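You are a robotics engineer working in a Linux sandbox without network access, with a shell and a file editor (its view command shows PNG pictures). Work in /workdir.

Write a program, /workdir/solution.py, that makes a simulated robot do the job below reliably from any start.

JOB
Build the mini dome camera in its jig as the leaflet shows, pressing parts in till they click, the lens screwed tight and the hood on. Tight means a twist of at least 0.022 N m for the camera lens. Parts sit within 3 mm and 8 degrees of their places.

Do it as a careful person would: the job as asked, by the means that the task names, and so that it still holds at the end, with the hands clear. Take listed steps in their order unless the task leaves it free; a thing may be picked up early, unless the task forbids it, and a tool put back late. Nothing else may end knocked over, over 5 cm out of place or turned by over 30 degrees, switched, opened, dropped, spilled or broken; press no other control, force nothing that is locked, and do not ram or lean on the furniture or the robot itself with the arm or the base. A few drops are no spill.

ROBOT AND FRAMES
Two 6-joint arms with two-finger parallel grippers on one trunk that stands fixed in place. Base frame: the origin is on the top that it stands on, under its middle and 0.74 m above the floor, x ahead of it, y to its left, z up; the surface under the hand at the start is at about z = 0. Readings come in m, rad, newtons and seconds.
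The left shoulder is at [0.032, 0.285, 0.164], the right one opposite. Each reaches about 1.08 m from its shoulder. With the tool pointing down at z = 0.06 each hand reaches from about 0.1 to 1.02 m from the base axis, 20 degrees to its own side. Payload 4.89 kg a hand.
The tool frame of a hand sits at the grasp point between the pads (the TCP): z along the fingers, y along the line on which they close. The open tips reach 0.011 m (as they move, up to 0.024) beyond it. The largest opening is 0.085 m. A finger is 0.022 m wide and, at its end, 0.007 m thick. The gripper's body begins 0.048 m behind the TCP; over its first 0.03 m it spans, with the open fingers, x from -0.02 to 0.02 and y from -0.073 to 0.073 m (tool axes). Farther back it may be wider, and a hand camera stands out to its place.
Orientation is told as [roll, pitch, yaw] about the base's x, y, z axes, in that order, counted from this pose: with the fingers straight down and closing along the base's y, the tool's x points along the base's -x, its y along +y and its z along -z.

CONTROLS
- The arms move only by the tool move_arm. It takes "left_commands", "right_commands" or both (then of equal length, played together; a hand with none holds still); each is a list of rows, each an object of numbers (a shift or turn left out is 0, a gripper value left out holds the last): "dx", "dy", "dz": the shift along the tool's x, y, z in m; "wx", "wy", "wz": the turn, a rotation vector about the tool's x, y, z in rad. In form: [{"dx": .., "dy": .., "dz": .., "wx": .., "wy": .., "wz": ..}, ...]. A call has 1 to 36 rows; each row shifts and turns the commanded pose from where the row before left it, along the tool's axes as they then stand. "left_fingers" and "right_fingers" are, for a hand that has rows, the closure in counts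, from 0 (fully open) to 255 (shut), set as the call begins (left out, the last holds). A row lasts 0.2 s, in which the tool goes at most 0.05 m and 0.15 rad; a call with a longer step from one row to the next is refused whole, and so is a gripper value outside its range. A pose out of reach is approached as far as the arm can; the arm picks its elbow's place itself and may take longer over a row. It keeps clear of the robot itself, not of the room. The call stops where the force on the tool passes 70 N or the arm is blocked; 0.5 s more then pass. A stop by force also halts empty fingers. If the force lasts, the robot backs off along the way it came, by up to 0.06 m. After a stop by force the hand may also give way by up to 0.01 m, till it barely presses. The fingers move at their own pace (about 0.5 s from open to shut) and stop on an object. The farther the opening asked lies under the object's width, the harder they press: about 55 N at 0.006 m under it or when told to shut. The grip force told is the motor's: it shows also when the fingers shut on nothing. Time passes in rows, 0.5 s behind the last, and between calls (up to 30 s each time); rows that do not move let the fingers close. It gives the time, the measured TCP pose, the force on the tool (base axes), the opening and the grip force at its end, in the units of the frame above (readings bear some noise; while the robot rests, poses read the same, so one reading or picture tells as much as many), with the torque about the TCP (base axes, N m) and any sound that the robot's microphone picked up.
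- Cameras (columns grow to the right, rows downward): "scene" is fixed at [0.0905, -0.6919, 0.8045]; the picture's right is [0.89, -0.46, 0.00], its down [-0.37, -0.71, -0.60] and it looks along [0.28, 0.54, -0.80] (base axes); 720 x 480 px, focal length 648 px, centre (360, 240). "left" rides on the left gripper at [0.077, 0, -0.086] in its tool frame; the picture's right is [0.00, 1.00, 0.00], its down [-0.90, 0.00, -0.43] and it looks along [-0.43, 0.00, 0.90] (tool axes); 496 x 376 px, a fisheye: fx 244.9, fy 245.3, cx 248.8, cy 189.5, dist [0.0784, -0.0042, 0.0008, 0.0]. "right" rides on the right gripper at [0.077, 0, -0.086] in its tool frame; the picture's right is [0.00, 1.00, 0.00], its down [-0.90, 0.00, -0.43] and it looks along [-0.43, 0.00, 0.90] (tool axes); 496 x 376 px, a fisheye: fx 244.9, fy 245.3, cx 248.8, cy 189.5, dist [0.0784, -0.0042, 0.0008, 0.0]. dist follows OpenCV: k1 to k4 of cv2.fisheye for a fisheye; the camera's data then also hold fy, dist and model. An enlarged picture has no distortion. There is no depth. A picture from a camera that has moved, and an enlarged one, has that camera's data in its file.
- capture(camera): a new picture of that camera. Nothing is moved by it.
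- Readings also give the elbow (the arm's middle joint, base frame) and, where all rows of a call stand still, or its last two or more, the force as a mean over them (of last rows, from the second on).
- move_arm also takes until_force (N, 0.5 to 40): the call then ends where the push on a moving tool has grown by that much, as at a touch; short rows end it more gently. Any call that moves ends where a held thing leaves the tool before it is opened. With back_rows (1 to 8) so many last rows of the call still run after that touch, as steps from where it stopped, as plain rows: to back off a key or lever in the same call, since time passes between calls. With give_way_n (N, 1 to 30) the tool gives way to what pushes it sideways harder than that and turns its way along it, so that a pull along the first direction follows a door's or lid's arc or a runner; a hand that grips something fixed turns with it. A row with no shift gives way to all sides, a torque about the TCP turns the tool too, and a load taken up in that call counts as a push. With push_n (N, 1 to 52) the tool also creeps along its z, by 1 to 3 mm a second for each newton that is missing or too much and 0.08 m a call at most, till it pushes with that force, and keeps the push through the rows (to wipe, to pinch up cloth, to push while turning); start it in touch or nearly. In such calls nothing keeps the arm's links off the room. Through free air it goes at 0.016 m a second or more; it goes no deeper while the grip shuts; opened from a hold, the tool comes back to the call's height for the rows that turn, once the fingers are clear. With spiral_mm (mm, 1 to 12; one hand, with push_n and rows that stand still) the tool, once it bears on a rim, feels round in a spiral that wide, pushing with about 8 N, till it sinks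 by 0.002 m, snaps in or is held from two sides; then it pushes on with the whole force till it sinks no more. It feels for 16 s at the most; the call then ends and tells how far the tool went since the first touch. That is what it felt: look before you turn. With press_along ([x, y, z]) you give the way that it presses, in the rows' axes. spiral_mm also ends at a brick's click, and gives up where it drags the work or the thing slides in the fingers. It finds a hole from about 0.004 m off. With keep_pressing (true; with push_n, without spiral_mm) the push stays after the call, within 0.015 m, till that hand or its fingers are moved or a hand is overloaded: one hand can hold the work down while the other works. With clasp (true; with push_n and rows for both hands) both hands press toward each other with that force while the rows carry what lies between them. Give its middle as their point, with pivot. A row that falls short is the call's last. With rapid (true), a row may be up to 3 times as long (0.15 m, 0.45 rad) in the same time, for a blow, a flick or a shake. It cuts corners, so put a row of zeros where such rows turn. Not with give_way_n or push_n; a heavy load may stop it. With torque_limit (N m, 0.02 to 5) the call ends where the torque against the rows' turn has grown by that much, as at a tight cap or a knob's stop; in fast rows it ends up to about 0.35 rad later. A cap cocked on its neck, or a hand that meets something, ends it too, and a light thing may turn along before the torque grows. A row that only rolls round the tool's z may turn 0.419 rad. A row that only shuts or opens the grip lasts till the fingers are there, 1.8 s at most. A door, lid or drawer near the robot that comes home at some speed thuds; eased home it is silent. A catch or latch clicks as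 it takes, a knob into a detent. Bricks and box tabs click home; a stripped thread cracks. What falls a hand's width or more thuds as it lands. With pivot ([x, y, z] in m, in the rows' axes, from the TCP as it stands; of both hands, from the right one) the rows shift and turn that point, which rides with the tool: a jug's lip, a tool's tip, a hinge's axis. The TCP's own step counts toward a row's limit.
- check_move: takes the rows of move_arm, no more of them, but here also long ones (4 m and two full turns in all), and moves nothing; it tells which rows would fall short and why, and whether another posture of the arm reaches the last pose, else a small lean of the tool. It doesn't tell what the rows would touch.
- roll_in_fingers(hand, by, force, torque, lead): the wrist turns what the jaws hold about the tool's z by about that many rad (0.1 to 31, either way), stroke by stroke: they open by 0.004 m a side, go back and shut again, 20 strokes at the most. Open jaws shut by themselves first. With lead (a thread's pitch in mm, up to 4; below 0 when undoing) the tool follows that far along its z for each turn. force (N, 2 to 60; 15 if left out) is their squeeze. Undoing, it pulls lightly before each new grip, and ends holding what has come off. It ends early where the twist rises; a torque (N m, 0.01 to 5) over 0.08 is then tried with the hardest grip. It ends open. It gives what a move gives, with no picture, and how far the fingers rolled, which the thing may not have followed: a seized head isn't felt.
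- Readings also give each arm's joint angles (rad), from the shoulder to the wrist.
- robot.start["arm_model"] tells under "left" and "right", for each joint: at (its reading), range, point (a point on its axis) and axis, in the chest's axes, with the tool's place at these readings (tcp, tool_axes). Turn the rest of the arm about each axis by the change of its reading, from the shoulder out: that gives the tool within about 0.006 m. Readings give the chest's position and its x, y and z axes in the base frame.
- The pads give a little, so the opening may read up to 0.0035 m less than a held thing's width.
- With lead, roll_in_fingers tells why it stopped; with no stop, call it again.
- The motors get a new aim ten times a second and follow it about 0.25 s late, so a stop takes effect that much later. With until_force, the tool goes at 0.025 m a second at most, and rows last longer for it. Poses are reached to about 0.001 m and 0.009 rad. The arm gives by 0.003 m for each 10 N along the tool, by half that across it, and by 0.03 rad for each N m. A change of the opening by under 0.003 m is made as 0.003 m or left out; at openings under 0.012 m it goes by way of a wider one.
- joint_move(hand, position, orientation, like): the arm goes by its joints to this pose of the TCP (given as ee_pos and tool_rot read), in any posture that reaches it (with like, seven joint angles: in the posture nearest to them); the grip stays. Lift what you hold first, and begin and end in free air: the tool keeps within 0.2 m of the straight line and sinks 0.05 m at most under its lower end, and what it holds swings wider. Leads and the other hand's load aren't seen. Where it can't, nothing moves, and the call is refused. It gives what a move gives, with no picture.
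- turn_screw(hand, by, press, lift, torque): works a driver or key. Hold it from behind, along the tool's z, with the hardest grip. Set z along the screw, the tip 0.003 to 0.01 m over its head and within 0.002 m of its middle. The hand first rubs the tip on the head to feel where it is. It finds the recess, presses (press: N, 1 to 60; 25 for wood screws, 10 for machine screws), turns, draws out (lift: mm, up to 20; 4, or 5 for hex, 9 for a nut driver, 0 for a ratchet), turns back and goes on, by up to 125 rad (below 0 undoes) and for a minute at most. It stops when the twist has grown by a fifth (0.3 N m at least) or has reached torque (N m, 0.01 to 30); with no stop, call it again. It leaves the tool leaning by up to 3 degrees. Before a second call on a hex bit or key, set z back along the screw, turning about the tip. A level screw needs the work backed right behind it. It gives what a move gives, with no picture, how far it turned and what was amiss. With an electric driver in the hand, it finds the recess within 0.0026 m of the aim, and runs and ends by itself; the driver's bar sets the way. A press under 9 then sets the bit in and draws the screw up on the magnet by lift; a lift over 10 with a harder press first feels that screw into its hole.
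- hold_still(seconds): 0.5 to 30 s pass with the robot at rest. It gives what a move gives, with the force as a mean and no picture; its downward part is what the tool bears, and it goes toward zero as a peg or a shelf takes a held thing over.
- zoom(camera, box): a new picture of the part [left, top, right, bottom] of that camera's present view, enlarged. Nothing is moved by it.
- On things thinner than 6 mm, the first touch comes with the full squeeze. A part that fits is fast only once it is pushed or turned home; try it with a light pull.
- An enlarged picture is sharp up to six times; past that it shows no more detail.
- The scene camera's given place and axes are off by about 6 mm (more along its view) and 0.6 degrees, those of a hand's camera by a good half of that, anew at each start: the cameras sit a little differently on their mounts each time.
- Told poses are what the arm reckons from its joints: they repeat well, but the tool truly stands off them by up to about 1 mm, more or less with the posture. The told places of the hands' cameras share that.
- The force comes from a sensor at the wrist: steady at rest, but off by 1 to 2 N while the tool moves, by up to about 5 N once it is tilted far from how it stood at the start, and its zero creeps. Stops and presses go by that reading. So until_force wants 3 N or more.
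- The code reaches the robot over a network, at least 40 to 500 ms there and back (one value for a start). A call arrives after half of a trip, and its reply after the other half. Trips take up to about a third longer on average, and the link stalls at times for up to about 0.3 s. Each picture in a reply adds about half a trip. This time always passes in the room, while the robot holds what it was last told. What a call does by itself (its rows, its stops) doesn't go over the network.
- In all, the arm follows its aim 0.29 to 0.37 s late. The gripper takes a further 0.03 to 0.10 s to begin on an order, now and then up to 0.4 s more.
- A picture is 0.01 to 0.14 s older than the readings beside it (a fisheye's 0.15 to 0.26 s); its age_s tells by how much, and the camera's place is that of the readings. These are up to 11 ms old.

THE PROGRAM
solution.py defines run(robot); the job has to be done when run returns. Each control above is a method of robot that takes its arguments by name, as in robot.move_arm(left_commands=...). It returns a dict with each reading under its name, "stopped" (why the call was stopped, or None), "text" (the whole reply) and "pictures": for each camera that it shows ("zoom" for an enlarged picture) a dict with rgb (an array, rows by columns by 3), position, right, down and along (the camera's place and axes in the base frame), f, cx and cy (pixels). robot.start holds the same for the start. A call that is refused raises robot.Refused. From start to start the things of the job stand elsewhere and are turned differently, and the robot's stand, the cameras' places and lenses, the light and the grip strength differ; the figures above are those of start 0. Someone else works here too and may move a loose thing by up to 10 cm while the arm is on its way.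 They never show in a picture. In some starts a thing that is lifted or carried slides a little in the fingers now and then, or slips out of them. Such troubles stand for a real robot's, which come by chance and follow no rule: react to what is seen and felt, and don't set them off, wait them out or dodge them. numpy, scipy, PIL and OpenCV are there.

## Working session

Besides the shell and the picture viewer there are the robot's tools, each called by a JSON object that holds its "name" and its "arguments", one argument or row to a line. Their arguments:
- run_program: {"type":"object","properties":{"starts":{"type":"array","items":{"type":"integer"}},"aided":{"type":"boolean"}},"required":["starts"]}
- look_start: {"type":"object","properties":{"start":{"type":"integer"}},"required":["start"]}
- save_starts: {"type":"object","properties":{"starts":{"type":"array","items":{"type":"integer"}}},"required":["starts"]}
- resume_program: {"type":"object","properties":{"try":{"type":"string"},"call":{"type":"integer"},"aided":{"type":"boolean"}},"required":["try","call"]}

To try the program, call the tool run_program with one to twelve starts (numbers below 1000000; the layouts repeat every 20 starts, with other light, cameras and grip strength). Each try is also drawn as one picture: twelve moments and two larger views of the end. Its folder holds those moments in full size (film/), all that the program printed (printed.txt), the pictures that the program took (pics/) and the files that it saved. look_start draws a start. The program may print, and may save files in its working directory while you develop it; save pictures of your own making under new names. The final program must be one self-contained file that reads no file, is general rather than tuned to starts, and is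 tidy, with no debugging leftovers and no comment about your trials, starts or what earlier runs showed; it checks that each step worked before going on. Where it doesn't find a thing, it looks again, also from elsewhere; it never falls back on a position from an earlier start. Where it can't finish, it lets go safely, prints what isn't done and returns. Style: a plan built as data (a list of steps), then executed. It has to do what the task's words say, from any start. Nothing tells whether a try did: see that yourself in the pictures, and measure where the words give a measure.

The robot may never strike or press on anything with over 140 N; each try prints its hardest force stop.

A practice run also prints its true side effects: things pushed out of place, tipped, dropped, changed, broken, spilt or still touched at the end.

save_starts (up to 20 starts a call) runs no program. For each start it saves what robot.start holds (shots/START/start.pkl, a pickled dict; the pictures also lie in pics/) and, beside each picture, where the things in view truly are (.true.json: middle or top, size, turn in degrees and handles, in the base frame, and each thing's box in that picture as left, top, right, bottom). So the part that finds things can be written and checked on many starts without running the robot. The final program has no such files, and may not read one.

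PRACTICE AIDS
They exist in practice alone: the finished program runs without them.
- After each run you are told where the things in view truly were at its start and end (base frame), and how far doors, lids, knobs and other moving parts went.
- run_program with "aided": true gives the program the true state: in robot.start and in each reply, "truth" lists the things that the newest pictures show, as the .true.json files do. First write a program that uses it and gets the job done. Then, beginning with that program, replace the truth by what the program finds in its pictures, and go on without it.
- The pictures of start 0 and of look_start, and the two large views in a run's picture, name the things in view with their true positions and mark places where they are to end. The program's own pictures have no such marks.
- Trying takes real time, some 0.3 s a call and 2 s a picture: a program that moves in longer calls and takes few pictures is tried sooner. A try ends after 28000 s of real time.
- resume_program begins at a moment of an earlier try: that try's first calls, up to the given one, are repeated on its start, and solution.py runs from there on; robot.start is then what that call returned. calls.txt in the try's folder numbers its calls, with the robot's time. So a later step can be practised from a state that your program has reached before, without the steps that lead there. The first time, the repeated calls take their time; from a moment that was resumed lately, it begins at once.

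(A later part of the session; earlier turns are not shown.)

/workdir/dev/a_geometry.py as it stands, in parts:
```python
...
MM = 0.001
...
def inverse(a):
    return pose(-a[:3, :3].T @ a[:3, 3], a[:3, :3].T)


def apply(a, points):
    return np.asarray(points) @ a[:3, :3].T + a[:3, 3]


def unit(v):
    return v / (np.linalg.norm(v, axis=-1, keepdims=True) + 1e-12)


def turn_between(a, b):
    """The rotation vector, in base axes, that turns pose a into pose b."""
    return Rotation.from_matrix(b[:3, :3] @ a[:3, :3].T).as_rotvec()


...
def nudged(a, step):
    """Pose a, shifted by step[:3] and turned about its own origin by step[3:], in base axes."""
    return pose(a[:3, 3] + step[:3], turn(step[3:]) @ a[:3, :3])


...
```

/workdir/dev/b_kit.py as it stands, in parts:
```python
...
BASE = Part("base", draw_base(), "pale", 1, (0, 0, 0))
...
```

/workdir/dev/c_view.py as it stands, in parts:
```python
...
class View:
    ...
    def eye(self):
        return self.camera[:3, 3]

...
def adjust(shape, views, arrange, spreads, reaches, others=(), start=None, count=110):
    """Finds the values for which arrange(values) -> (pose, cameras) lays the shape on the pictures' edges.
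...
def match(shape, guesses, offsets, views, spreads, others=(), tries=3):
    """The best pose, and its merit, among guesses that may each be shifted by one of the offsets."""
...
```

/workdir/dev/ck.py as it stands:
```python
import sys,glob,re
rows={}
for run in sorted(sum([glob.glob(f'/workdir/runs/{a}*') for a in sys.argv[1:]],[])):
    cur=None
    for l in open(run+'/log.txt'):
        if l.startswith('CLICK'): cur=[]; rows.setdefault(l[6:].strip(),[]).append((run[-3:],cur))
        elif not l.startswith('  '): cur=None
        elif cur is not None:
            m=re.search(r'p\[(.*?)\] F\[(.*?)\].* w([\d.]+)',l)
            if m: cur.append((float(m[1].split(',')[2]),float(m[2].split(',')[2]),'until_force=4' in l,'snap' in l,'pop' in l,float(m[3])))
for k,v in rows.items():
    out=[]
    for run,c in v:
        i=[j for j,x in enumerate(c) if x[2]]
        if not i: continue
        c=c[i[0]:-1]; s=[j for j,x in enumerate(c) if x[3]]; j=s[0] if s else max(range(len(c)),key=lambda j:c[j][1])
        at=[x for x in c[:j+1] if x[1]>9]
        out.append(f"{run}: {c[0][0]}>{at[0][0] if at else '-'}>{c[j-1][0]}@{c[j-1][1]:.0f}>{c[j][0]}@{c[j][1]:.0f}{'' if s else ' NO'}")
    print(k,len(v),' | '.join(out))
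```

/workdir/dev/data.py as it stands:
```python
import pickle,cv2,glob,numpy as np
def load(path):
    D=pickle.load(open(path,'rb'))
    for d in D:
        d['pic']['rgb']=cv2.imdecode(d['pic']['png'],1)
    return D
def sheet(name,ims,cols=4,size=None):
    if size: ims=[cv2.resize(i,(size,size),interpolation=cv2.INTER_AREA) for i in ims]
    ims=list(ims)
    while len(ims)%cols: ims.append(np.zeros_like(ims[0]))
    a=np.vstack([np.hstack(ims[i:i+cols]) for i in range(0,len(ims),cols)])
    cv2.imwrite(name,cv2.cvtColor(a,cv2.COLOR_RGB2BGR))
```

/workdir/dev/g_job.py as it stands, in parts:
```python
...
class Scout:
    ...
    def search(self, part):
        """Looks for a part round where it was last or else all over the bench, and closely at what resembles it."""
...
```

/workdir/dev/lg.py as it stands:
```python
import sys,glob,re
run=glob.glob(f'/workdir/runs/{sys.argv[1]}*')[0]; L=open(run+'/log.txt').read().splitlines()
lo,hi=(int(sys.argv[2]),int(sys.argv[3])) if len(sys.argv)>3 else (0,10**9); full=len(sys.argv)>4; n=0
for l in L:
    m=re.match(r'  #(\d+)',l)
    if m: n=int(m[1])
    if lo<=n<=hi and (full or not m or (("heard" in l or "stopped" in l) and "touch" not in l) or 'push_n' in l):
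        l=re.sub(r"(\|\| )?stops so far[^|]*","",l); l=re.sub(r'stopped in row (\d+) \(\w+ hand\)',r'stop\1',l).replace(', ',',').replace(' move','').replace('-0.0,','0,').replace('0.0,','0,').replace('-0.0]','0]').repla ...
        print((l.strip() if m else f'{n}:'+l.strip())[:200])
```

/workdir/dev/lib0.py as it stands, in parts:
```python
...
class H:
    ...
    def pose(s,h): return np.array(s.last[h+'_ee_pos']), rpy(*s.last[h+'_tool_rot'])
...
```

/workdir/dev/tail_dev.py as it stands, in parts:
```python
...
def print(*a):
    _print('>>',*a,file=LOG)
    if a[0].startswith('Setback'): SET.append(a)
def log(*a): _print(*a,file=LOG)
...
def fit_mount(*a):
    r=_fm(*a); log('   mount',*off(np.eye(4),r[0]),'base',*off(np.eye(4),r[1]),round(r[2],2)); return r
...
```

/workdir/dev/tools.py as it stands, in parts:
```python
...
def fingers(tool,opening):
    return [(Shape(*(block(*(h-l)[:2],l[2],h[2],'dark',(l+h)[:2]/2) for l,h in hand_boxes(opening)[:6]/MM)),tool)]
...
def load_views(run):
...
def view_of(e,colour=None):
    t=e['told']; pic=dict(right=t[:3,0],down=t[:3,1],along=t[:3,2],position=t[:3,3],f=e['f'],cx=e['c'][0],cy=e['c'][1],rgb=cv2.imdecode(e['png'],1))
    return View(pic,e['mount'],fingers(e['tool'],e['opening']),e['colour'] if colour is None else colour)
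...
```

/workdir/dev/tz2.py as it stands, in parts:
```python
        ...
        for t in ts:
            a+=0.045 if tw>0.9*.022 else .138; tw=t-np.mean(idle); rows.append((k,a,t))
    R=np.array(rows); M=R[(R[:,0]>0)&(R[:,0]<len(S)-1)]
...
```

View /workdir/runs/032_start232/film.png

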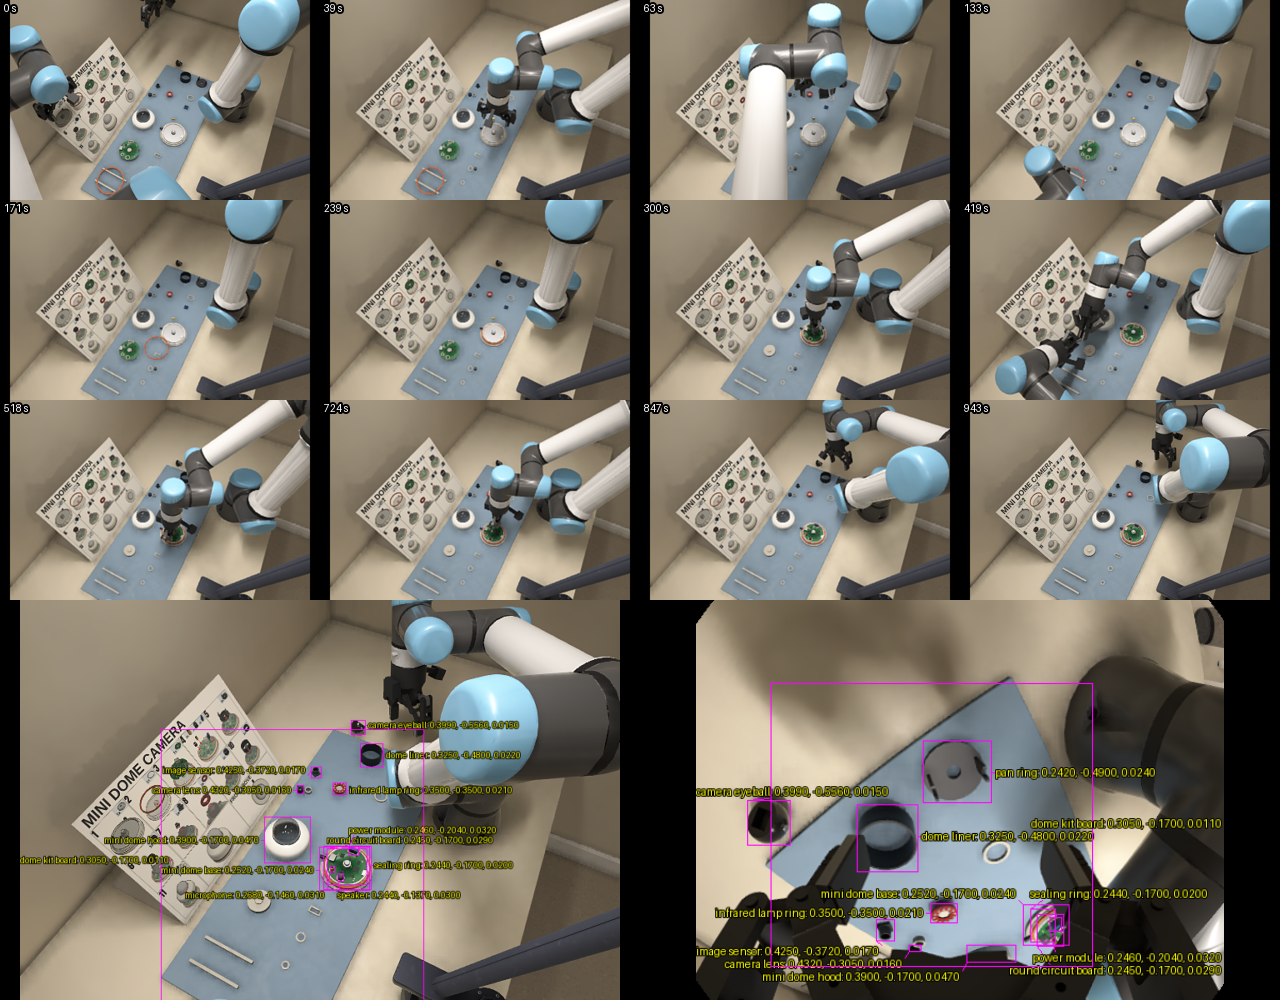

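```bash
cd /workdir/dev; cat c_view.py; sed -n '/def load_views/,$p' tools.py
```

```text
# ---------------------------------------------------------------- pictures and fitting shapes to them

# Colours as log(red / green), log(blue / green) and log(brightness), each against the kit board's: mean, then spread.
COLOURS = {
    "board": ((0.00, 0.00, 0.00), (0.04, 0.04, 0.35)),
    "pale": ((0.17, -0.18, 0.15), (0.05, 0.07, 0.40)),
    "dark": ((0.11, -0.08, -1.00), (0.07, 0.08, 0.42)),
    "blue": ((-0.10, 0.24, -0.50), (0.10, 0.11, 0.40)),
    "gold": ((0.34, -0.80, -0.45), (0.10, 0.28, 0.50)),
    "green": ((-0.40, -0.48, -0.70), (0.22, 0.16, 0.45)),
    "orange": ((0.74, -0.56, -0.35), (0.14, 0.18, 0.45)),
    "red": ((0.65, -0.12, -0.45), (0.24, 0.08, 0.45)),
}
LOOKS = {"white": "pale", "cream": "pale", "metal": "pale", "glass": "dark"}


def board_colour(pictures):
    """The kit board's colour as one camera shows it: the bluest large area in its pictures."""
    pixels = np.vstack([cv2.blur(rgb, (7, 7))[::4, ::4].reshape(-1, 3) for rgb in pictures]) + 6.0
    blueness = pixels[:, 2] / pixels[:, 1]
    return np.median(pixels[blueness > np.percentile(blueness, 96) * 0.975], axis=0)


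def sample(image, pixels):
    """The image's values at pixel positions, given as an array (rows, columns, 2)."""
    pixels = pixels.astype(np.float32) - 0.5
    return cv2.remap(image, pixels[..., 0], pixels[..., 1], cv2.INTER_LINEAR, borderMode=cv2.BORDER_REPLICATE)


def cut_out(maps, corner, size):
    """A window of the maps, with zeros where it lies outside them."""
    window = np.zeros((len(maps), *size[::-1]), np.float32)
    low, high = np.clip([corner, corner + size], 0, maps.shape[:0:-1])
    if (high > low).all():
        (left, top), (right, bottom) = low - corner, high - corner
        window[:, top:bottom, left:right] = maps[:, low[1]:high[1], low[0]:high[0]]
    return window


def camera_pose(picture):
    axes = np.transpose([picture["right"], picture["down"], picture["along"]])
    return pose(picture["position"], Rotation.from_matrix(axes).as_matrix())


class View:
    """An enlarged picture of a hand camera, with the bodies that stood in its way."""

    def __init__(self, picture, mount, bodies=(), board_colour=None):
        self.told = camera_pose(picture)
        self.camera = self.told @ mount
        self.focal, self.centre = picture["f"], np.array([picture["cx"], picture["cy"]])
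        self.rgb = np.ascontiguousarray(picture["rgb"])
        self.size = np.array(self.rgb.shape[1::-1])
        self.bodies, self.board_colour, self.reduced = list(bodies), board_colour, {}
        self.tone = cv2.GaussianBlur(np.sqrt(self.rgb.astype(np.float32) + 4), (0, 0), 1.0)
        self.grain = float(np.median(np.linalg.norm(np.diff(self.tone, axis=0), axis=2))) + 0.004

    @property
    def eye(self):
        return self.camera[:3, 3]

    def relative_to(self, origin):
        """The same view, told in another frame."""
        view = copy(self)
        view.camera = inverse(origin) @ self.camera
        view.bodies = [(shape, inverse(origin) @ place) for shape, place in self.bodies]
        return view

    def project(self, points, camera=None):
        local = apply(inverse(self.camera if camera is None else camera), points)
        return self.centre + self.focal * local[..., :2] / local[..., 2:]

    def on_level(self, pixels, z):
        """Where the rays through these pixels meet the level z."""
        flat = (np.asarray(pixels, float) - self.centre) / self.focal
        rays = np.concatenate([flat, np.ones_like(flat[..., :1])], -1) @ self.camera[:3, :3].T
        return self.eye + rays * (z - self.eye[2]) / rays[..., 2:]

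    def covers(self, pixels, margin=3):
        return ((pixels > margin) & (pixels < self.size - margin)).all(-1)

    def sees(self, point, margin=0):
        return self.pixel_size(point) > 0 and bool(self.covers(self.project(point), margin))

    def pixel_size(self, point):
        return float((point - self.eye) @ self.camera[:3, 2]) / self.focal

    @cached_property
    def colour_maps(self):
        """For each colour, how likely each pixel is to have it."""
        logs = np.log((cv2.GaussianBlur(self.rgb.astype(np.float32), (0, 0), 1.0) + 6) / np.float32(self.board_colour))
        hue = np.stack([logs[..., 0] - logs[..., 1], logs[..., 2] - logs[..., 1], logs.mean(2)])
        odds = np.array([(1 + (((hue - mean[:, None, None]) / spread[:, None, None]) ** 2).sum(0) / 8) ** -5.5 / spread.prod()
                         for mean, spread in np.float32(list(COLOURS.values()))])
        return odds / odds.sum(0)

    def clues(self, shrink):
        """Shrunk maps of edges in eight directions and of the colours: above zero for, below zero against."""
        if shrink not in self.reduced:
            def shrunk(image):
                return cv2.resize(image, None, fx=1 / shrink, fy=1 / shrink, interpolation=cv2.INTER_AREA)

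            across, down = (cv2.Sobel(shrunk(self.tone), -1, *order) / 8 for order in ((1, 0), (0, 1)))
            cosine, sine = (across ** 2 - down ** 2).sum(2), 2 * (across * down).sum(2)
            power, near = np.hypot(cosine, sine) + 1e-9, np.ones((3, 3))
            ridges = power / (power + (4 * self.grain) ** 2 * shrink) * power / cv2.dilate(power, near)
            facing = [np.maximum(0, cosine * np.cos(a) + sine * np.sin(a)) / power for a in np.arange(8) * np.pi / 4]
            edges = [cv2.GaussianBlur(cv2.dilate(np.float32(ridges * each ** 2), near), (0, 0), 1.0) for each in facing]
            self.reduced[shrink] = np.array([*edges, *map(shrunk, self.colour_maps)]) - np.float32(0.3)
        return self.reduced[shrink]

    def patches(self, colour, z, size):
        """The middle, on the level z, and the length of each patch that has a colour, in shade or under glare too."""
        maps = dict(zip(COLOURS, self.colour_maps))
        masks = [cv2.morphologyEx(maps[colour], cv2.MORPH_CLOSE, np.ones((5, 5))) > 0.5]
        masks += [maps["board"] < 0.5] * (colour in ("dark", "pale"))
        if colour == "dark":
            span = int(1.2 * size / self.pixel_size(self.on_level(self.centre, z)))
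            masks.append(cv2.morphologyEx(np.log(self.tone.mean(2)), cv2.MORPH_BLACKHAT, np.ones((span, span))) > 0.17)
        for mask in masks:
            mask = cv2.morphologyEx(np.uint8(mask), cv2.MORPH_OPEN, np.ones((3, 3)))
            for border in cv2.findContours(mask, cv2.RETR_LIST, cv2.CHAIN_APPROX_SIMPLE)[0]:
                middle, radius = cv2.minEnclosingCircle(border)
                if -cv2.contourArea(border, True) > (0.1 if colour == "orange" else 0.7) * radius ** 2:
                    point = self.on_level(middle, z)
                    yield point, 2 * radius * self.pixel_size(point)

    def spill(self, shape, place, colour):
        """How much of a colour shows just outside a shape, where there should be none."""
        rim = cv2.convexHull(np.float32(self.project(apply(place, shape.corners))))[:, 0]
        rim = np.vstack([rim, (rim + np.roll(rim, 1, 0)) / 2])
        middle = (rim.min(0) + rim.max(0)) / 2
        return float(sample(self.colour_maps[list(COLOURS).index(colour)], (middle + 1.3 * (rim - middle))[None]).mean())

    def faces_of(self, shape, place, count, others=()):
        """Pixels of visible surface points, their colours, and weights that add up to the share that nothing hides."""
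        points, faces = shape.scatter(count)
        points, keep = apply(place, points), shape.faces_toward(place, self.eye)[faces]
        keep[keep] = in_sight(points[keep], self.eye, [(shape, place)])
        colours = np.array([list(COLOURS).index(LOOKS.get(paint, paint)) for paint in shape.paints[faces[keep]]], int)
        weights = np.bincount(colours)[colours] ** -0.5
        free = in_sight(points[keep], self.eye, [*self.bodies, *others])
        return self.project(points[keep][free]), colours[free], weights[free] / (weights.sum() + 1e-9)

    def evidence(self, shape, place, offsets, others=()):
        """How far the picture speaks for the shape lying at each of the offsets from a place."""
        middle = apply(place, shape.middle) if shape.radius < 0.1 else self.on_level(self.centre, place[2, 3])
        size = min(shape.radius, 55 * MM)
        shrink = max(1.0, round(size / self.pixel_size(middle) / 15) / 2)
        _, pixels, normals = self.edges_of(shape, place, 50 * shape.radius / size, others, margin=-200)
        dots, colours, weights = self.faces_of(shape, place, 200, others)
        layers = np.r_[np.round(np.arctan2(normals[:, 1], normals[:, 0]) * 8 / np.pi).astype(int) % 8, 8 + colours]
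        weights = np.r_[np.full(len(pixels), 0.6 * weights.sum() / (len(pixels) + 5)), 0.4 * weights].astype(np.float32)
        spots = (np.clip(np.vstack([pixels, dots]), -200, self.size + 200) // shrink).astype(int)
        shifts = np.round((self.project(middle + offsets) - self.project(middle)) / shrink).astype(int)
        if not len(spots):
            return np.zeros(len(offsets))
        corner, window = spots.min(0) + shifts.min(0), np.ptp(shifts, axis=0) + 1
        maps = cut_out(self.clues(shrink), corner, np.ptp(spots, axis=0) + window)
        spots, shifts = spots - spots.min(0), shifts - shifts.min(0)
        total = np.tensordot(weights, sliding_window_view(maps, window[::-1], (1, 2))[layers, spots[:, 1], spots[:, 0]], 1)
        return total[shifts[:, 1], shifts[:, 0]]

    def edges_of(self, shape, place, count, others=(), margin=3):
        """Visible outline points of a shape (its own frame), their pixels and their normals there."""
        points, directions = outline(shape, place, self.eye, 2 * np.pi * shape.radius / count)
        world = apply(place, points)
        pixels = self.project(world)
        keep = self.covers(pixels, margin)
        keep[keep] = in_sight(world[keep], self.eye, [*self.bodies, *others, (shape, place)])
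        along = unit(self.project(apply(place, points + 1e-4 * directions)) - pixels)
        return points[keep], pixels[keep], along[keep][:, ::-1] * [1, -1]

    def nearest_edges(self, pixels, normals, reach):
        """For each outline point: how far along its normal the picture has an edge, and how clear it is."""
        steps = np.arange(-np.ceil(reach) - 2, np.ceil(reach) + 2.1, 0.5)
        line = pixels[:, None] + steps[:, None] * normals[:, None]
        aside = (normals[:, ::-1] * [1.5, -1.5])[:, None]
        tones = (sample(self.tone, line - aside) + sample(self.tone, line) + sample(self.tone, line + aside)) / 3
        slope = np.linalg.norm(tones[:, 2:] - tones[:, :-2], axis=2)
        before, here, after = slope[:, :-2], slope[:, 1:-1], slope[:, 2:]
        offsets = steps[2:-2]
        clearness = here ** 2 / (here ** 2 + (4 * self.grain) ** 2)
        merit = ((here >= before) & (here > after)) * clearness * here ** 0.4 * np.exp(-(offsets / reach) ** 2)
        best = np.arange(len(pixels)), merit.argmax(1)
        bend = np.minimum(before[best] - 2 * here[best] + after[best], -1e-9)
        found = offsets[best[1]] + np.clip(0.25 * (before[best] - after[best]) / bend, -0.5, 0.5)
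        return found, clearness[best] * (merit[best] > 0)


def adjust(shape, views, arrange, spreads, reaches, others=(), start=None, count=110):
    """Finds the values for which arrange(values) -> (pose, cameras) lays the shape on the pictures' edges.

    spreads tells how far each value is expected to lie from zero. Also gives the share of the outline that is met.
    """
    values, spreads, support = np.zeros(len(spreads)) if start is None else start, np.asarray(spreads, float), 0.0
    for reach in reaches:
        place, cameras = arrange(values)
        pairs = []
        for number, (view, camera) in enumerate(zip(views, cameras)):
            view.camera = camera
            points, pixels, normals = view.edges_of(shape, place, count, others)
            if len(points):
                found, clearness = view.nearest_edges(pixels, normals, reach)
                pairs.append((number, points, normals, (pixels * normals).sum(1) + found, clearness))
        if not pairs:
            return values, 0.0

        def misses(trial):
            place, cameras = arrange(trial)
            return np.concatenate([(views[n].project(apply(place, points), cameras[n]) * normals).sum(1) - aim
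                                   for n, points, normals, aim, _ in pairs])

        clearness = np.concatenate([pair[-1] for pair in pairs])
        miss = misses(values)
        slopes = np.stack([(misses(values + 1e-5 * row) - miss) / 1e-5 for row in np.eye(len(values))], 1)
        step = np.zeros(len(values))
        for _ in range(4):
            weights = 0.1 * clearness / (1 + ((miss + slopes @ step) / (0.3 * reach)) ** 2)
            step = -np.linalg.solve(slopes.T @ (weights[:, None] * slopes) + np.diag(spreads ** -2),
                                    slopes.T @ (weights * miss) + values / spreads ** 2)
        values = values + step
        support = float(np.mean(clearness * np.exp(-((miss + slopes @ step) / 1.5) ** 2)))
    for view, camera in zip(views, arrange(values)[1]):
        view.camera = camera
    return values, support


def refine(shape, place, views, spreads, slack, others=()):
    """The pose that fits the pictures best, from one that is off by the slack at most, and its merit from 0 to 1."""
    centred, cameras = place @ pose(shape.middle), [view.camera for view in views]

    def arrange(values):
        return nudged(centred, values) @ pose(-shape.middle), cameras

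    reach = np.clip(slack / min(view.pixel_size(centred[:3, 3]) for view in views), 3, 25)
    values, support = adjust(shape, views, arrange, spreads, np.geomspace(reach, 2, 6), others)
    place, agreement, count = arrange(values)[0], 0.0, 1e-6
    for view in views:
        dots, colours, weights = view.faces_of(shape, place, 300, others)
        inside = view.covers(dots)
        columns, rows = dots[inside].astype(int).T
        agreement += weights[inside] @ view.colour_maps[colours[inside], rows, columns]
        count += weights[inside].sum()
    return place, (0.65 * support + 0.35 * agreement / count) * min(1.0, count / 0.6)


def best(fits):
    return max(fits, key=lambda fit: fit[1], default=(None, 0.0))


def lattice(span, step, heights=(0.0,)):
    side = np.arange(-span, span + step / 2, step)
    return np.stack(np.meshgrid(side, side, heights), -1).reshape(-1, 3)


def match(shape, guesses, offsets, views, spreads, others=(), tries=3):
    """The best pose, and its merit, among guesses that may each be shifted by one of the offsets."""
    ranked = []
    for place in guesses:
        near = [view for view in views if view.sees(apply(place, shape.middle))]
        if near:
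            total = sum(view.evidence(shape, place, offsets, others) for view in near) / len(near)
            total -= np.abs(offsets[:, 2])
            ranked.append((total.max(), shifted(place, offsets[total.argmax()]), near))
    ranked.sort(key=lambda entry: -entry[0])
    slack = 0.13 * min(shape.radius, 55 * MM)
    return best(refine(shape, place, near, spreads, slack, others) for _, place, near in ranked[:tries])
def load_views(run):
    d=glob.glob(f'/workdir/runs/{run}*')[0]; out={}
    for fn in sorted(glob.glob(d+'/views*.pkl')):
        f=open(fn,'rb')
        while True:
            try: e=pickle.load(f)
            except Exception: break
            out[e['n']]=e
    return out
def view_of(e,colour=None):
    t=e['told']; pic=dict(right=t[:3,0],down=t[:3,1],along=t[:3,2],position=t[:3,3],f=e['f'],cx=e['c'][0],cy=e['c'][1],rgb=cv2.imdecode(e['png'],1))
    return View(pic,e['mount'],fingers(e['tool'],e['opening']),e['colour'] if colour is None else colour)
def bench_of(run,e):
    d=glob.glob(f'/workdir/runs/{run}*')[0]; ck=pickle.load(open(sorted(glob.glob(d+'/ck_*.pkl'))[0],'rb'))
    b=Bench(); b.board,b.leaflet,b.stands=ck['fix']; b.places={BY[k]:v for k,v in e['places'].items()}; b.fitted=[BY[k] for k in e['fitted']]; return b
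def off(a,b):
    return (np.round((b-a)[:3,3]*1000,1).tolist(),np.degrees(turn_between(a,b)).round(1).tolist())
```

```bash
cd /workdir/dev; export OMP_NUM_THREADS=1 OPENBLAS_NUM_THREADS=1; cat > test_cal2.py <<'E'
from tools import *
import sys,time
for d in sorted(sum([glob.glob(f'/workdir/runs/{a}*') for a in sys.argv[1:]],[])):
    run=d.split('/')[-1]; V=load_views(run)
    es=[e for e in V.values() if e['colour'] is not None and np.allclose(e['mount'],np.eye(4))]
    for i in range(0,len(es),1):
        g=es[i:i+4]
        if len(g)<4 or not(0.28<g[0]['tool'][2,3]<0.31 and g[1]['tool'][2,3]<0.14): continue
        views=[view_of(e) for e in g]; t=time.time()
        m,b,s=fit_mount(views,pose(g[0]['point']))
        spreads = np.array([5 * MM, 5 * MM, 0.05 * MM, 1e-5, 1e-5, 0.05, 3.5 * MM, 3.5 * MM, 6 * MM, 0.005, 0.005, 0.005])
        arr=lambda v:(nudged(b,v[:6]),[x.told@nudged(np.eye(4),v[6:]) for x in views])
        o=[]
        for dz in(-4,-2,0,2,4):
            v0=np.r_[np.zeros(6),m[:3,3]+dz*MM*unit(apply(inverse(views[2].told),b[:3,3])),turn_between(np.eye(4),m)]
            v,s2=adjust(BASE.shape,views,arr,spreads,(4,3,3,2,2),start=v0,count=150); o.append(f'{v[8]*1000:.1f}/{s2:.2f}')
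        print(run[-3:],g[0]['side'][0],f'{m[2,3]*1000:.1f}/{s:.2f}','|',*o)
E
(python3 test_cal2.py 032 > /tmp/a.txt &  python3 test_cal2.py 029 > /tmp/b.txt; wait); cat /tmp/a.txt /tmp/b.txt
```

```text
204 r 1.7/0.77 | 1.7/0.77 1.7/0.77 1.7/0.77 1.7/0.77 1.7/0.77
204 l -7.1/0.81 | -7.1/0.81 -7.1/0.81 -7.1/0.81 -7.1/0.81 -7.1/0.81
206 r 5.3/0.84 | 5.3/0.84 5.3/0.84 5.3/0.84 5.3/0.84 5.3/0.84
206 l -6.0/0.80 | -6.0/0.80 -6.0/0.80 -6.0/0.80 -6.0/0.80 -6.0/0.80
207 r -0.4/0.82 | -0.4/0.82 -0.4/0.82 -0.4/0.81 -0.4/0.81 -0.4/0.82
207 l 2.7/0.81 | 2.7/0.81 2.7/0.81 2.7/0.81 2.7/0.81 2.7/0.81
208 r -0.8/0.85 | -0.8/0.85 -0.8/0.85 -0.8/0.85 -0.8/0.85 -0.8/0.85
208 l 2.7/0.81 | 2.7/0.81 2.7/0.81 2.7/0.81 2.7/0.81 2.7/0.81
223 r 2.0/0.56 | 1.7/0.55 2.3/0.56 5.2/0.84 5.2/0.84 5.2/0.84
223 r 5.2/0.86 | 5.2/0.86 5.2/0.86 5.2/0.86 5.2/0.86 5.2/0.86
223 l -1.9/0.77 | -1.9/0.77 -1.9/0.77 -1.9/0.77 -1.9/0.77 -1.9/0.77
232 r -0.0/0.79 | -0.0/0.79 -0.0/0.79 -0.0/0.79 -0.0/0.80 -0.0/0.79
232 l -1.4/0.83 | -1.4/0.83 -1.4/0.83 -1.4/0.83 -1.4/0.83 -1.4/0.83
210 r 4.1/0.81 | 4.1/0.81 4.1/0.81 4.1/0.81 4.1/0.81 4.1/0.81
210 l 10.7/0.82 | 10.7/0.81 10.7/0.82 10.7/0.82 10.7/0.82 10.7/0.82
211 r -3.9/0.80 | -3.9/0.80 -3.9/0.80 -3.9/0.80 -3.9/0.80 -3.9/0.80
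211 l 0.3/0.72 | 0.3/0.72 0.3/0.72 0.3/0.72 0.3/0.72 0.3/0.72
217 r 0.3/0.86 | 0.3/0.86 0.3/0.86 0.3/0.86 0.3/0.86 0.3/0.86
217 l 0.7/0.83 | 0.7/0.83 0.7/0.83 0.7/0.83 0.7/0.83 0.7/0.83
218 r 0.7/0.80 | 0.7/0.80 0.7/0.80 0.7/0.80 0.7/0.80 0.8/0.80
218 l 2.1/0.82 | 2.1/0.82 2.1/0.82 2.1/0.82 2.1/0.82 2.1/0.82
232 r -0.1/0.79 | -0.1/0.79 -0.1/0.79 -0.1/0.79 -0.1/0.79 -0.1/0.79
232 l -1.4/0.84 | -1.4/0.84 -1.4/0.84 -1.4/0.84 -1.4/0.84 -1.4/0.84
236 r -4.1/0.80 | -4.1/0.79 -4.1/0.79 -4.1/0.79 -4.1/0.80 -4.1/0.79
236 l 1.1/0.83 | 1.1/0.83 1.1/0.83 1.1/0.83 1.1/0.83 1.1/0.83
```

```bash
cd /workdir; cat > dev/gr.py <<'E'
import sys,glob,re
R={}
for run in sorted(sum([glob.glob(f'/workdir/runs/{a}*') for a in sys.argv[1:]],[])):
    k=None; prev=''
    for l in open(run+'/log.txt'):
        m=re.match(r'TAKE (.*) \w+ (w\d+) c',l)
        if m: k=m[1]+' '+m[2]
        m=re.search(r'move \w 3 fingers.* w([\d.]+) g(\d+)',l)
        if k and m and 'until_force=6' in prev: R.setdefault(k,[]).append(m[2]); k=None
        prev=l
for k in sorted(R): print(k,*R[k])
E
python3 dev/gr.py 029 032; sed -i "s/a+=0.045 if tw>0.9\*.022 else .138/a+=.138/" dev/tz2.py; cat > dev/tz.py <<'E'
import sys,glob,re,numpy as np
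for run in sorted(sum([glob.glob(f'/workdir/runs/{a}*') for a in sys.argv[1:]],[])):
    on=False; T=[]; E=[]; a=0; S=[]; y=[]
    for l in open(run+'/log.txt'):
        if l.startswith('SCREW'): on=True
        elif l.startswith('CLICK'): on=False
        if re.search('TRUE (lamp|lens|hood)',l): y.append(l.split(',')[-2])
        m=re.search(r'#\d+ \d+s (\w+) \w (\d+) (\S*) p.*F\[(.*?)\] Tz(\S+) w([\d.]+)',l)
        if on and m:
            t=float(m[5])
            if m[1]=='hold': T.append(t); E.append(t)
            elif T and m[2]=='3' and not m[3]:
                lv=np.mean(E[-30:]); r=max(T[-2:])-lv>.6*.022; a+=.035 if r else .138; T.append(t); E+=[] if r else [t]; S.append(('' if r else '*')+str(round(1000*(t-lv))))
    if T: print(run[-3:],'total %.2f'%a,'steps',len(S),*S[-12:],'base',*y)
E
python3 dev/tz.py 032; grep -h -E "heard: (pop|thud|crack)" runs/032*/log.txt | cut -c1-150; grep -h "inspect refine circ" runs/032*/log.txt; python3 dev/ck.py 032 | cut -c1-420
```

```text
circuit board w12 23 21 19 20 21 21 18 19 20 20
circuit board w16 17 18 20 22 23 22
eyeball w38 20 18 18 20 18 19 16 17
eyeball w47 19 16
hood w59 20 20 19 17 20 21 22 18 17 17
image sensor w15 20 20 19 17 16 19 19 0 17 18
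lamp ring w32 20 21 20 16 17 19 19 17 18
lens w17 19 19 18 21 21 19 17 17 18
liner w54 19 19 19 18 17 16 18 18 17 17
microphone w14 16 21 19
microphone w8 43 41 0 47 16 36 35 46 40 41 36 38 18
pan ring w46 20 19 19 20 20 21 23 19 17 17
pan ring w54 2 4 5 4 4 4
power module w17 20 17 20 17 17
power module w18 20 20 19 0 17 21 23 18 17 17 17
sealing ring w5 48 48 47 55 46 41 39 52 45 46 40 42 42 41
speaker w12 22 22 22 20 25 0 23 24 21 20 21
204 total 19.07 steps 174 *21 0 0 *20 29 19 19 39 19 19 9 49 base  -89.0  -97.0  -92.0
206 total 18.86 steps 174 *-8 *2 *-8 *-7 *3 *22 32 32 32 22 32 12 base  -91.0  -91.0  -91.0
207 total 18.88 steps 142 *-11 *9 *-1 *-1 *-1 *9 *29 28 28 28 38 58 base  -90.0  -90.0  -90.0
208 total 19.02 steps 155 *-3 *-13 *-23 *8 *18 17 17 27 17 27 27 27 base  -90.0  -97.0  -92.0
223 total 19.03 steps 173 *-3 *17 26 6 26 6 6 *36 24 24 54 64 base  -90.0  -97.0  -91.0
  #597 1286s move r 3  p[296.5, -70.6, 103.4] F[-1.8, -0.1, 5.5] Tz-0.02 w16.8 g16 || heard: pop
  #482 1034s move r 3  p[296.0, -19.2, 103.5] F[-1.9, 0.9, 3.6] Tz-0.01 w16.7 g17 || heard: pop
  #555 1157s move r 3  p[295.0, -18.7, 104.4] F[-0.7, 0.5, 4.1] Tz-0.02 w16.7 g17 || heard: pop
  #546 1094s move r 3  p[244.2, -119.7, 103.9] F[1.2, -1.6, 4.4] Tz-0.01 w16.8 g16 || heard: pop
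  #574 1137s move r 3  p[244.0, -119.6, 104.6] F[2.3, -1.9, 4.4] Tz0.01 w16.8 g18 || heard: pop
  #123 326s move r 3  p[244.5, -170.8, 48.1] F[0.2, 0.1, -0.2] Tz0.02 w22.4 g0 || heard: pop
   inspect refine circuit board [-0.2, 0.0, 0.6] [-0.3, 0.0, 1.8] 0.7
   inspect refine circuit board [-0.0, 0.2, 0.7] [-0.2, 0.2, 2.4] 0.72
   inspect refine circuit board [-0.1, 0.3, 0.8] [-0.1, 0.1, 0.2] 0.72
   inspect refine circuit board [-0.6, 0.2, 0.5] [-0.3, 0.3, 0.3] 0.68
   inspect refine circuit board [0.1, 0.6, 1.2] [-0.2, 0.3, 0.1] 0.69
   inspect refine circuit board [-0.0, 0.5, 1.0] [-0.5, 0.2, 3.1] 0.65
   inspect refine circuit board [-0.0, 0.7, -0.2] [-0.3, 0.2, 2.7] 0.7
circuit board 6 204: 48.8>48.5>48.3@22>47.5@25 | 206: 48.7>48.5>48.2@31>47.2@34 | 207: 49.0>48.7>48.6@21>47.3@24 | 208: 49.1>48.8>49.0@27>47.8@30 | 223: 48.6>48.3>48.2@27>47.2@30 | 232: 49.0>48.8>48.3@24>47.8@29
microphone 6 
speaker 6 
power module 6 
pan ring 5 204: 65.0>64.7>64.7@13>63.6@17 | 206: 64.9>64.7>64.6@19>63.6@20 | 207: 65.1>64.9>64.4@31>63.3@32 | 223: 65.0>64.8>64.7@32>63.7@33
eyeball 5 204: 94.1>93.9>93.7@26>92.8@29 | 206: 93.8>93.6>93.4@21>92.4@25 | 208: 94.5>94.3>94.1@21>93.2@24 | 223: 94.2>94.0>93.7@29>92.6@34
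image sensor 5 
lamp ring 5 
lens 5 
liner 5 
hood 5 207: 76.9>76.1>76.1@10>75.5@17
```

```bash
cd /workdir; python3 dev/lg.py 032_start232 82 145 f | grep -v -E "look|fingers=0|until_force=8" | cut -c1-120 | sed 's/ Tz.*g[0-9]*//' | awk 'NR<=22 || /heard|inspect|TRUE|#12[0-9]|#13[3-9]/'; grep -h -E "^TAKE circ|check_hold refine circ|TRUE circ" runs/032*/log.txt runs/029*/log.txt | sed 's/circuit board//; s/check_hold refine//; s/, /,/g; s/(\[[^]]*\],//g' | tr -d '\n' | sed 's/TAKE/\n/g; s/  */ /g'
```

```text
82:fit circuit board ([369.5,-19.4,24.5],[0,0,1.0]) 0.7 truth ([370,-20,25.0],-70,0)
82:TAKE circuit board right w16 c0.5 tilt7
#83 239s l 22  p[501.0,359.5,600.1] F[-0.1,-0.4,-0.3]
#84 245s r 21 fingers=184 p[386.4,-13.4,132.9] F[0.2,-0.3,-0.2]
85:take match circuit board [0.7,-0.3,0] [0,0,0.3] 0.74
#90 261s r 5 until_force=6 p[398.8,-8.8,48.6] F[-0.1,0.1,0.3]
#91 263s r 3 fingers=218 p[398.7,-8.8,48.6] F[-0.3,0.3,0.5]
#92 265s r 7  p[398.9,-8.9,88.0] F[-0.2,0.1,-0.9]
#93 267s r 3 fingers=229 p[398.9,-8.9,87.8] F[-0.2,0.1,-0.8]
#94 270s r 12  p[274.8,-170,83.2] F[0.6,0,-0.1]
95:check_hold refine circuit board [-0.4,0.1,-0.2] [0.2,0.3,-0.7] 0.73
95:check_hold match circuit board [-0.5,0.1,-0.3] [0.2,0.7,-0.9] 0.75
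96:check_base [0.5,0.3,0] [0,0,0]
#97 273s r 3  p[276.2,-170.3,79.6] F[-0.2,0.2,-0.4]
#98 275s r 6 until_force=4 p[274.7,-170,67.8] F[0.2,0.4,-0.2]
#100 280s r 7 until_force=4 p[275.9,-170.1,53.6] F[0.1,0.4,1.3] || stop6: touch
#101 282s r 3  p[275.9,-170,53.6] F[-0.3,0.4,3.2]
#102 284s r 3  p[276.0,-169.9,53.5] F[-0.8,-0.1,6.4]
#103 285s r 3  p[275.9,-169.9,53.7] F[-0.1,0.4,1.0]
#104 287s r 3 fingers=184 p[275.9,-169.9,53.6] F[0.1,0.7,0.5]
#105 289s r 4  p[267.4,-170.5,116.4] F[0.4,0.5,-0.6]
105:INSPECT circuit board
109:inspect refine circuit board [0,0.5,1.0] [-0.5,0.2,3.1] 0.65
109:inspect match circuit board [0,0.5,1.1] [-0.6,0.3,3.1] 0.66
#120 321s r 3  p[245.9,-170,48.3] F[-2.5,-2.2,23.6]
#121 322s r 3  p[246.0,-170.4,47.8] F[-4.2,-3.0,28.9] || heard: snap
#122 324s r 3  p[245.5,-170.4,48.1] F[2.9,2.6,5.8]
#123 326s r 3  p[244.5,-170.8,48.1] F[0.2,0.1,-0.2] || heard: pop
#124 327s r 3  p[244.5,-171.0,101.7] F[0.1,-0.3,-0.5]
128:inspect refine circuit board [0,0.7,-0.2] [-0.3,0.2,2.7] 0.7
128:inspect match circuit board [0,0.7,-0.2] [-0.4,0.2,2.6] 0.69
#129 338s r 10 fingers=189 p[244.8,-170,93.4] F[0,0,0.5]
#134 352s r 4 until_force=4 p[245.0,-169.8,47.8] F[-0.2,0.1,0.6] || stop4: touch
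#135 353s r 3  p[245.1,-169.9,47.7] F[-1.3,-0.9,6.3]
#136 355s r 3  p[245.1,-169.8,47.7] F[-2.4,-1.6,9.5]
#137 356s r 3  p[245.2,-169.8,47.6] F[-3.7,-2.6,15.8]
#138 358s r 3  p[245.2,-169.9,47.6] F[-2.6,-2.0,21.2]
#139 360s r 3  p[245.2,-169.9,47.6] F[-2.9,-2.4,24.0] || heard: snap
142:TRUE circuit board ([245.0,-169.0,29.0],-88.0,0) base ([252.0,-169.0,24.0],-90,0)

 right w16 c0.5 tilt7 [-0.1,0.4,0.0] [-0.1,0.0,0.4] 0.76 TRUE -88.0,0) base -90.0,0)
 right w12 c0.0 tilt8
 right w16 c0.5 tilt7 [0.7,0.5,0.4] [-0.1,0.2,-0.2] 0.79 TRUE -88.0,0) base -90.0,0)
 left w12 c0.0 tilt5
 left w12 c0.0 tilt0 [-0.3,0.1,0.1] [0.3,-0.2,-0.3] 0.76 TRUE -90.0,0) base -90.0,0)
 left w12 c0.0 tilt2
 right w12 c0.0 tilt0 [-0.2,-0.1,0.3] [-0.0,0.1,-0.1] 0.81 TRUE -90.0,0) base -90.0,0)
 right w12 c0.0 tilt5
 right w12 c0.0 tilt15 [-0.2,-0.1,0.2] [-0.1,0.3,0.2] 0.81 TRUE -90.0,0) base -90.0,0)
 right w16 c0.5 tilt7 [-0.4,0.1,-0.2] [0.2,0.3,-0.7] 0.73 TRUE -88.0,0) base -90.0,0)
 right w16 c0.5 tilt7 [-0.1,0.1,0.1] [0.1,0.3,-0.1] 0.74 TRUE -88.0,0) base -90.0,0)
 right w12 c0.0 tilt0 [-0.1,0.4,0.4] [0.0,-0.2,0.3] 0.75 TRUE -89.0,0) base -90.0,0)
 right w16 c0.5 tilt7 [-0.5,-0.2,-0.3] [0.2,0.1,-0.6] 0.79 TRUE -88.0,0) base -90.0,0)
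 right w12 c0.0 tilt7 [-0.1,0.1,-0.4] [-0.6,-0.4,0.3] 0.76 TRUE -92.0,0) base -92.0,0)
 left w12 c0.0 tilt8
 right w16 c0.5 tilt7 [-0.6,0.2,0.9] [-0.1,-0.5,0.1] 0.72 TRUE -91.0,0) base -90.0,0)
```

```bash
cd /workdir; for a in "204 591 604" "208 476 488" "223 540 552" "223 569 579"; do set -- $a; python3 dev/lg.py 032_start$1 $2 $3 f | sed -E 's/ [0-9]+s [lr] / /; s/ w1[0-9.]+//; s/Tz[-0-9.]+ //' | cut -c1-80; done
```

```text
#591 3  p[296.5,-70.6,103.3] F[-0.5,0.4,7.0] g16
#592 3 fingers=180 p[296.5,-70.6,103.4] F[0.6,0.1,-0.6] w24.7 g0
#593 13  p[295.3,-70.3,104.2] F[-0.1,0.1,-0.4] w24.7 g0
#594 3 until_force=6 p[297.2,-70.7,104.2] F[0.5,-0.5,-0.5] w24.7 g0
#595 3 fingers=211 p[296.5,-70.9,104.0] F[-0.7,0.1,-0.1] g16
#596 3  p[296.2,-70.7,103.6] F[-1.5,0.3,1.8] g16
#597 3  p[296.5,-70.6,103.4] F[-1.8,-0.1,5.5] g16 || heard: pop
#598 3  p[296.5,-70.5,103.3] F[-2.2,-0.8,8.1] g16
#599 3  p[296.4,-70.7,103.4] F[-1.2,1.9,5.2] g16
#600 3  p[296.4,-70.7,103.4] F[-1.8,-0.4,5.6] g16
#601 3  p[296.3,-70.8,103.3] F[-1.9,1.9,7.7] g15
#602 3  p[296.0,-70.5,103.3] F[0.9,-1.2,5.2] g17
#603 3  p[296.1,-70.6,103.2] F[1.4,1.3,7.1] g17
#604 3  p[296.2,-70.7,103.2] F[-1.2,1.8,7.2] g16
#476 3  p[295.7,-18.7,104.1] F[-0.5,0.3,7.5] g17
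#477 3  p[295.9,-18.7,104.0] F[-0.5,-0.2,7.8] g17
#478 3 fingers=180 p[295.9,-18.7,104.1] F[-1.1,0.5,0.3] w24.8 g0
#479 13  p[294.7,-18.0,104.2] F[-0.2,0.5,0.5] w24.8 g0
#480 3 until_force=6 p[296.4,-18.7,104.2] F[-0.9,0.9,0.6] w24.8 g0
#481 3 fingers=211 p[296.1,-19.3,103.9] F[-1.4,0.7,0.7] g17
#482 3  p[296.0,-19.2,103.5] F[-1.9,0.9,3.6] g17 || heard: pop
#483 3  p[296.0,-19.2,103.4] F[-1.8,-0.1,6.9] g17
#484 3  p[296.1,-19.2,103.4] F[-2.4,-0.7,6.6] g17
#485 3  p[296.2,-19.3,103.4] F[-2.4,0.8,6.5] g18
#486 3  p[296.0,-19.3,103.4] F[0,1.5,5.7] g17
#487 3  p[295.9,-19.1,103.3] F[-2.3,-0.4,9.0] g17
#488 3  p[295.9,-19.1,103.3] F[0.6,1.8,6.0] g16
#540 3  p[244.1,-119.8,103.8] F[0,1.0,7.0] g17
#541 3  p[243.8,-119.7,103.8] F[3.1,0.7,4.9] g16
#542 3 fingers=180 p[243.9,-119.7,103.9] F[1.6,-0.8,-2.1] w24.9 g0
#543 14  p[243.6,-120.3,104.2] F[0.9,-0.2,-1.2] w24.9 g0
#544 3 until_force=6 p[243.7,-119.5,104.1] F[0.7,-0.4,-1.4] w24.9 g0
#545 3 fingers=211 p[244.2,-119.5,104.2] F[1.4,-0.4,-1.0] g16
#546 3  p[244.2,-119.7,103.9] F[1.2,-1.6,4.4] g16 || heard: pop
#547 3  p[244.1,-119.6,103.9] F[2.4,-2.6,4.7] g16
#548 3  p[244.4,-119.9,103.8] F[-0.1,0.4,6.9] g16
#549 3  p[244.1,-119.7,103.8] F[2.0,-2.8,4.8] g16
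#550 3  p[244.2,-119.7,103.8] F[2.1,-0.1,6.6] g16
#551 3  p[244.2,-119.9,103.8] F[2.7,0.2,4.4] g16
#552 3  p[244.4,-120.1,103.7] F[-0.4,1.0,7.4] g16
#569 3  p[243.3,-119.9,104.6] F[1.9,-0.5,6.1] g17
#570 3 fingers=180 p[243.3,-119.9,104.7] F[1.3,-1.2,-1.2] w24.9 g0
#571 13  p[243.3,-120.4,103.4] F[1.0,-0.2,-0.7] w24.9 g0
#572 3 until_force=6 p[243.3,-119.7,104.5] F[0.9,-0.8,-0.9] w24.9 g0
#573 3 fingers=211 p[243.2,-119.6,105.0] F[2.6,-0.9,-0.6] g17
#574 3  p[244.0,-119.6,104.6] F[2.3,-1.9,4.4] g18 || heard: pop
#575 3  p[243.8,-119.5,104.6] F[3.0,-2.1,4.1] g18
#576 3  p[243.9,-119.7,104.5] F[1.1,0.6,7.3] g18
#577 3  p[244.0,-119.8,104.5] F[0.9,0.1,7.1] g18
#578 3  p[243.9,-119.6,104.5] F[0.6,-2.7,4.4] g18
#579 3  p[243.7,-119.7,104.5] F[2.8,-0.4,6.4] g18
```

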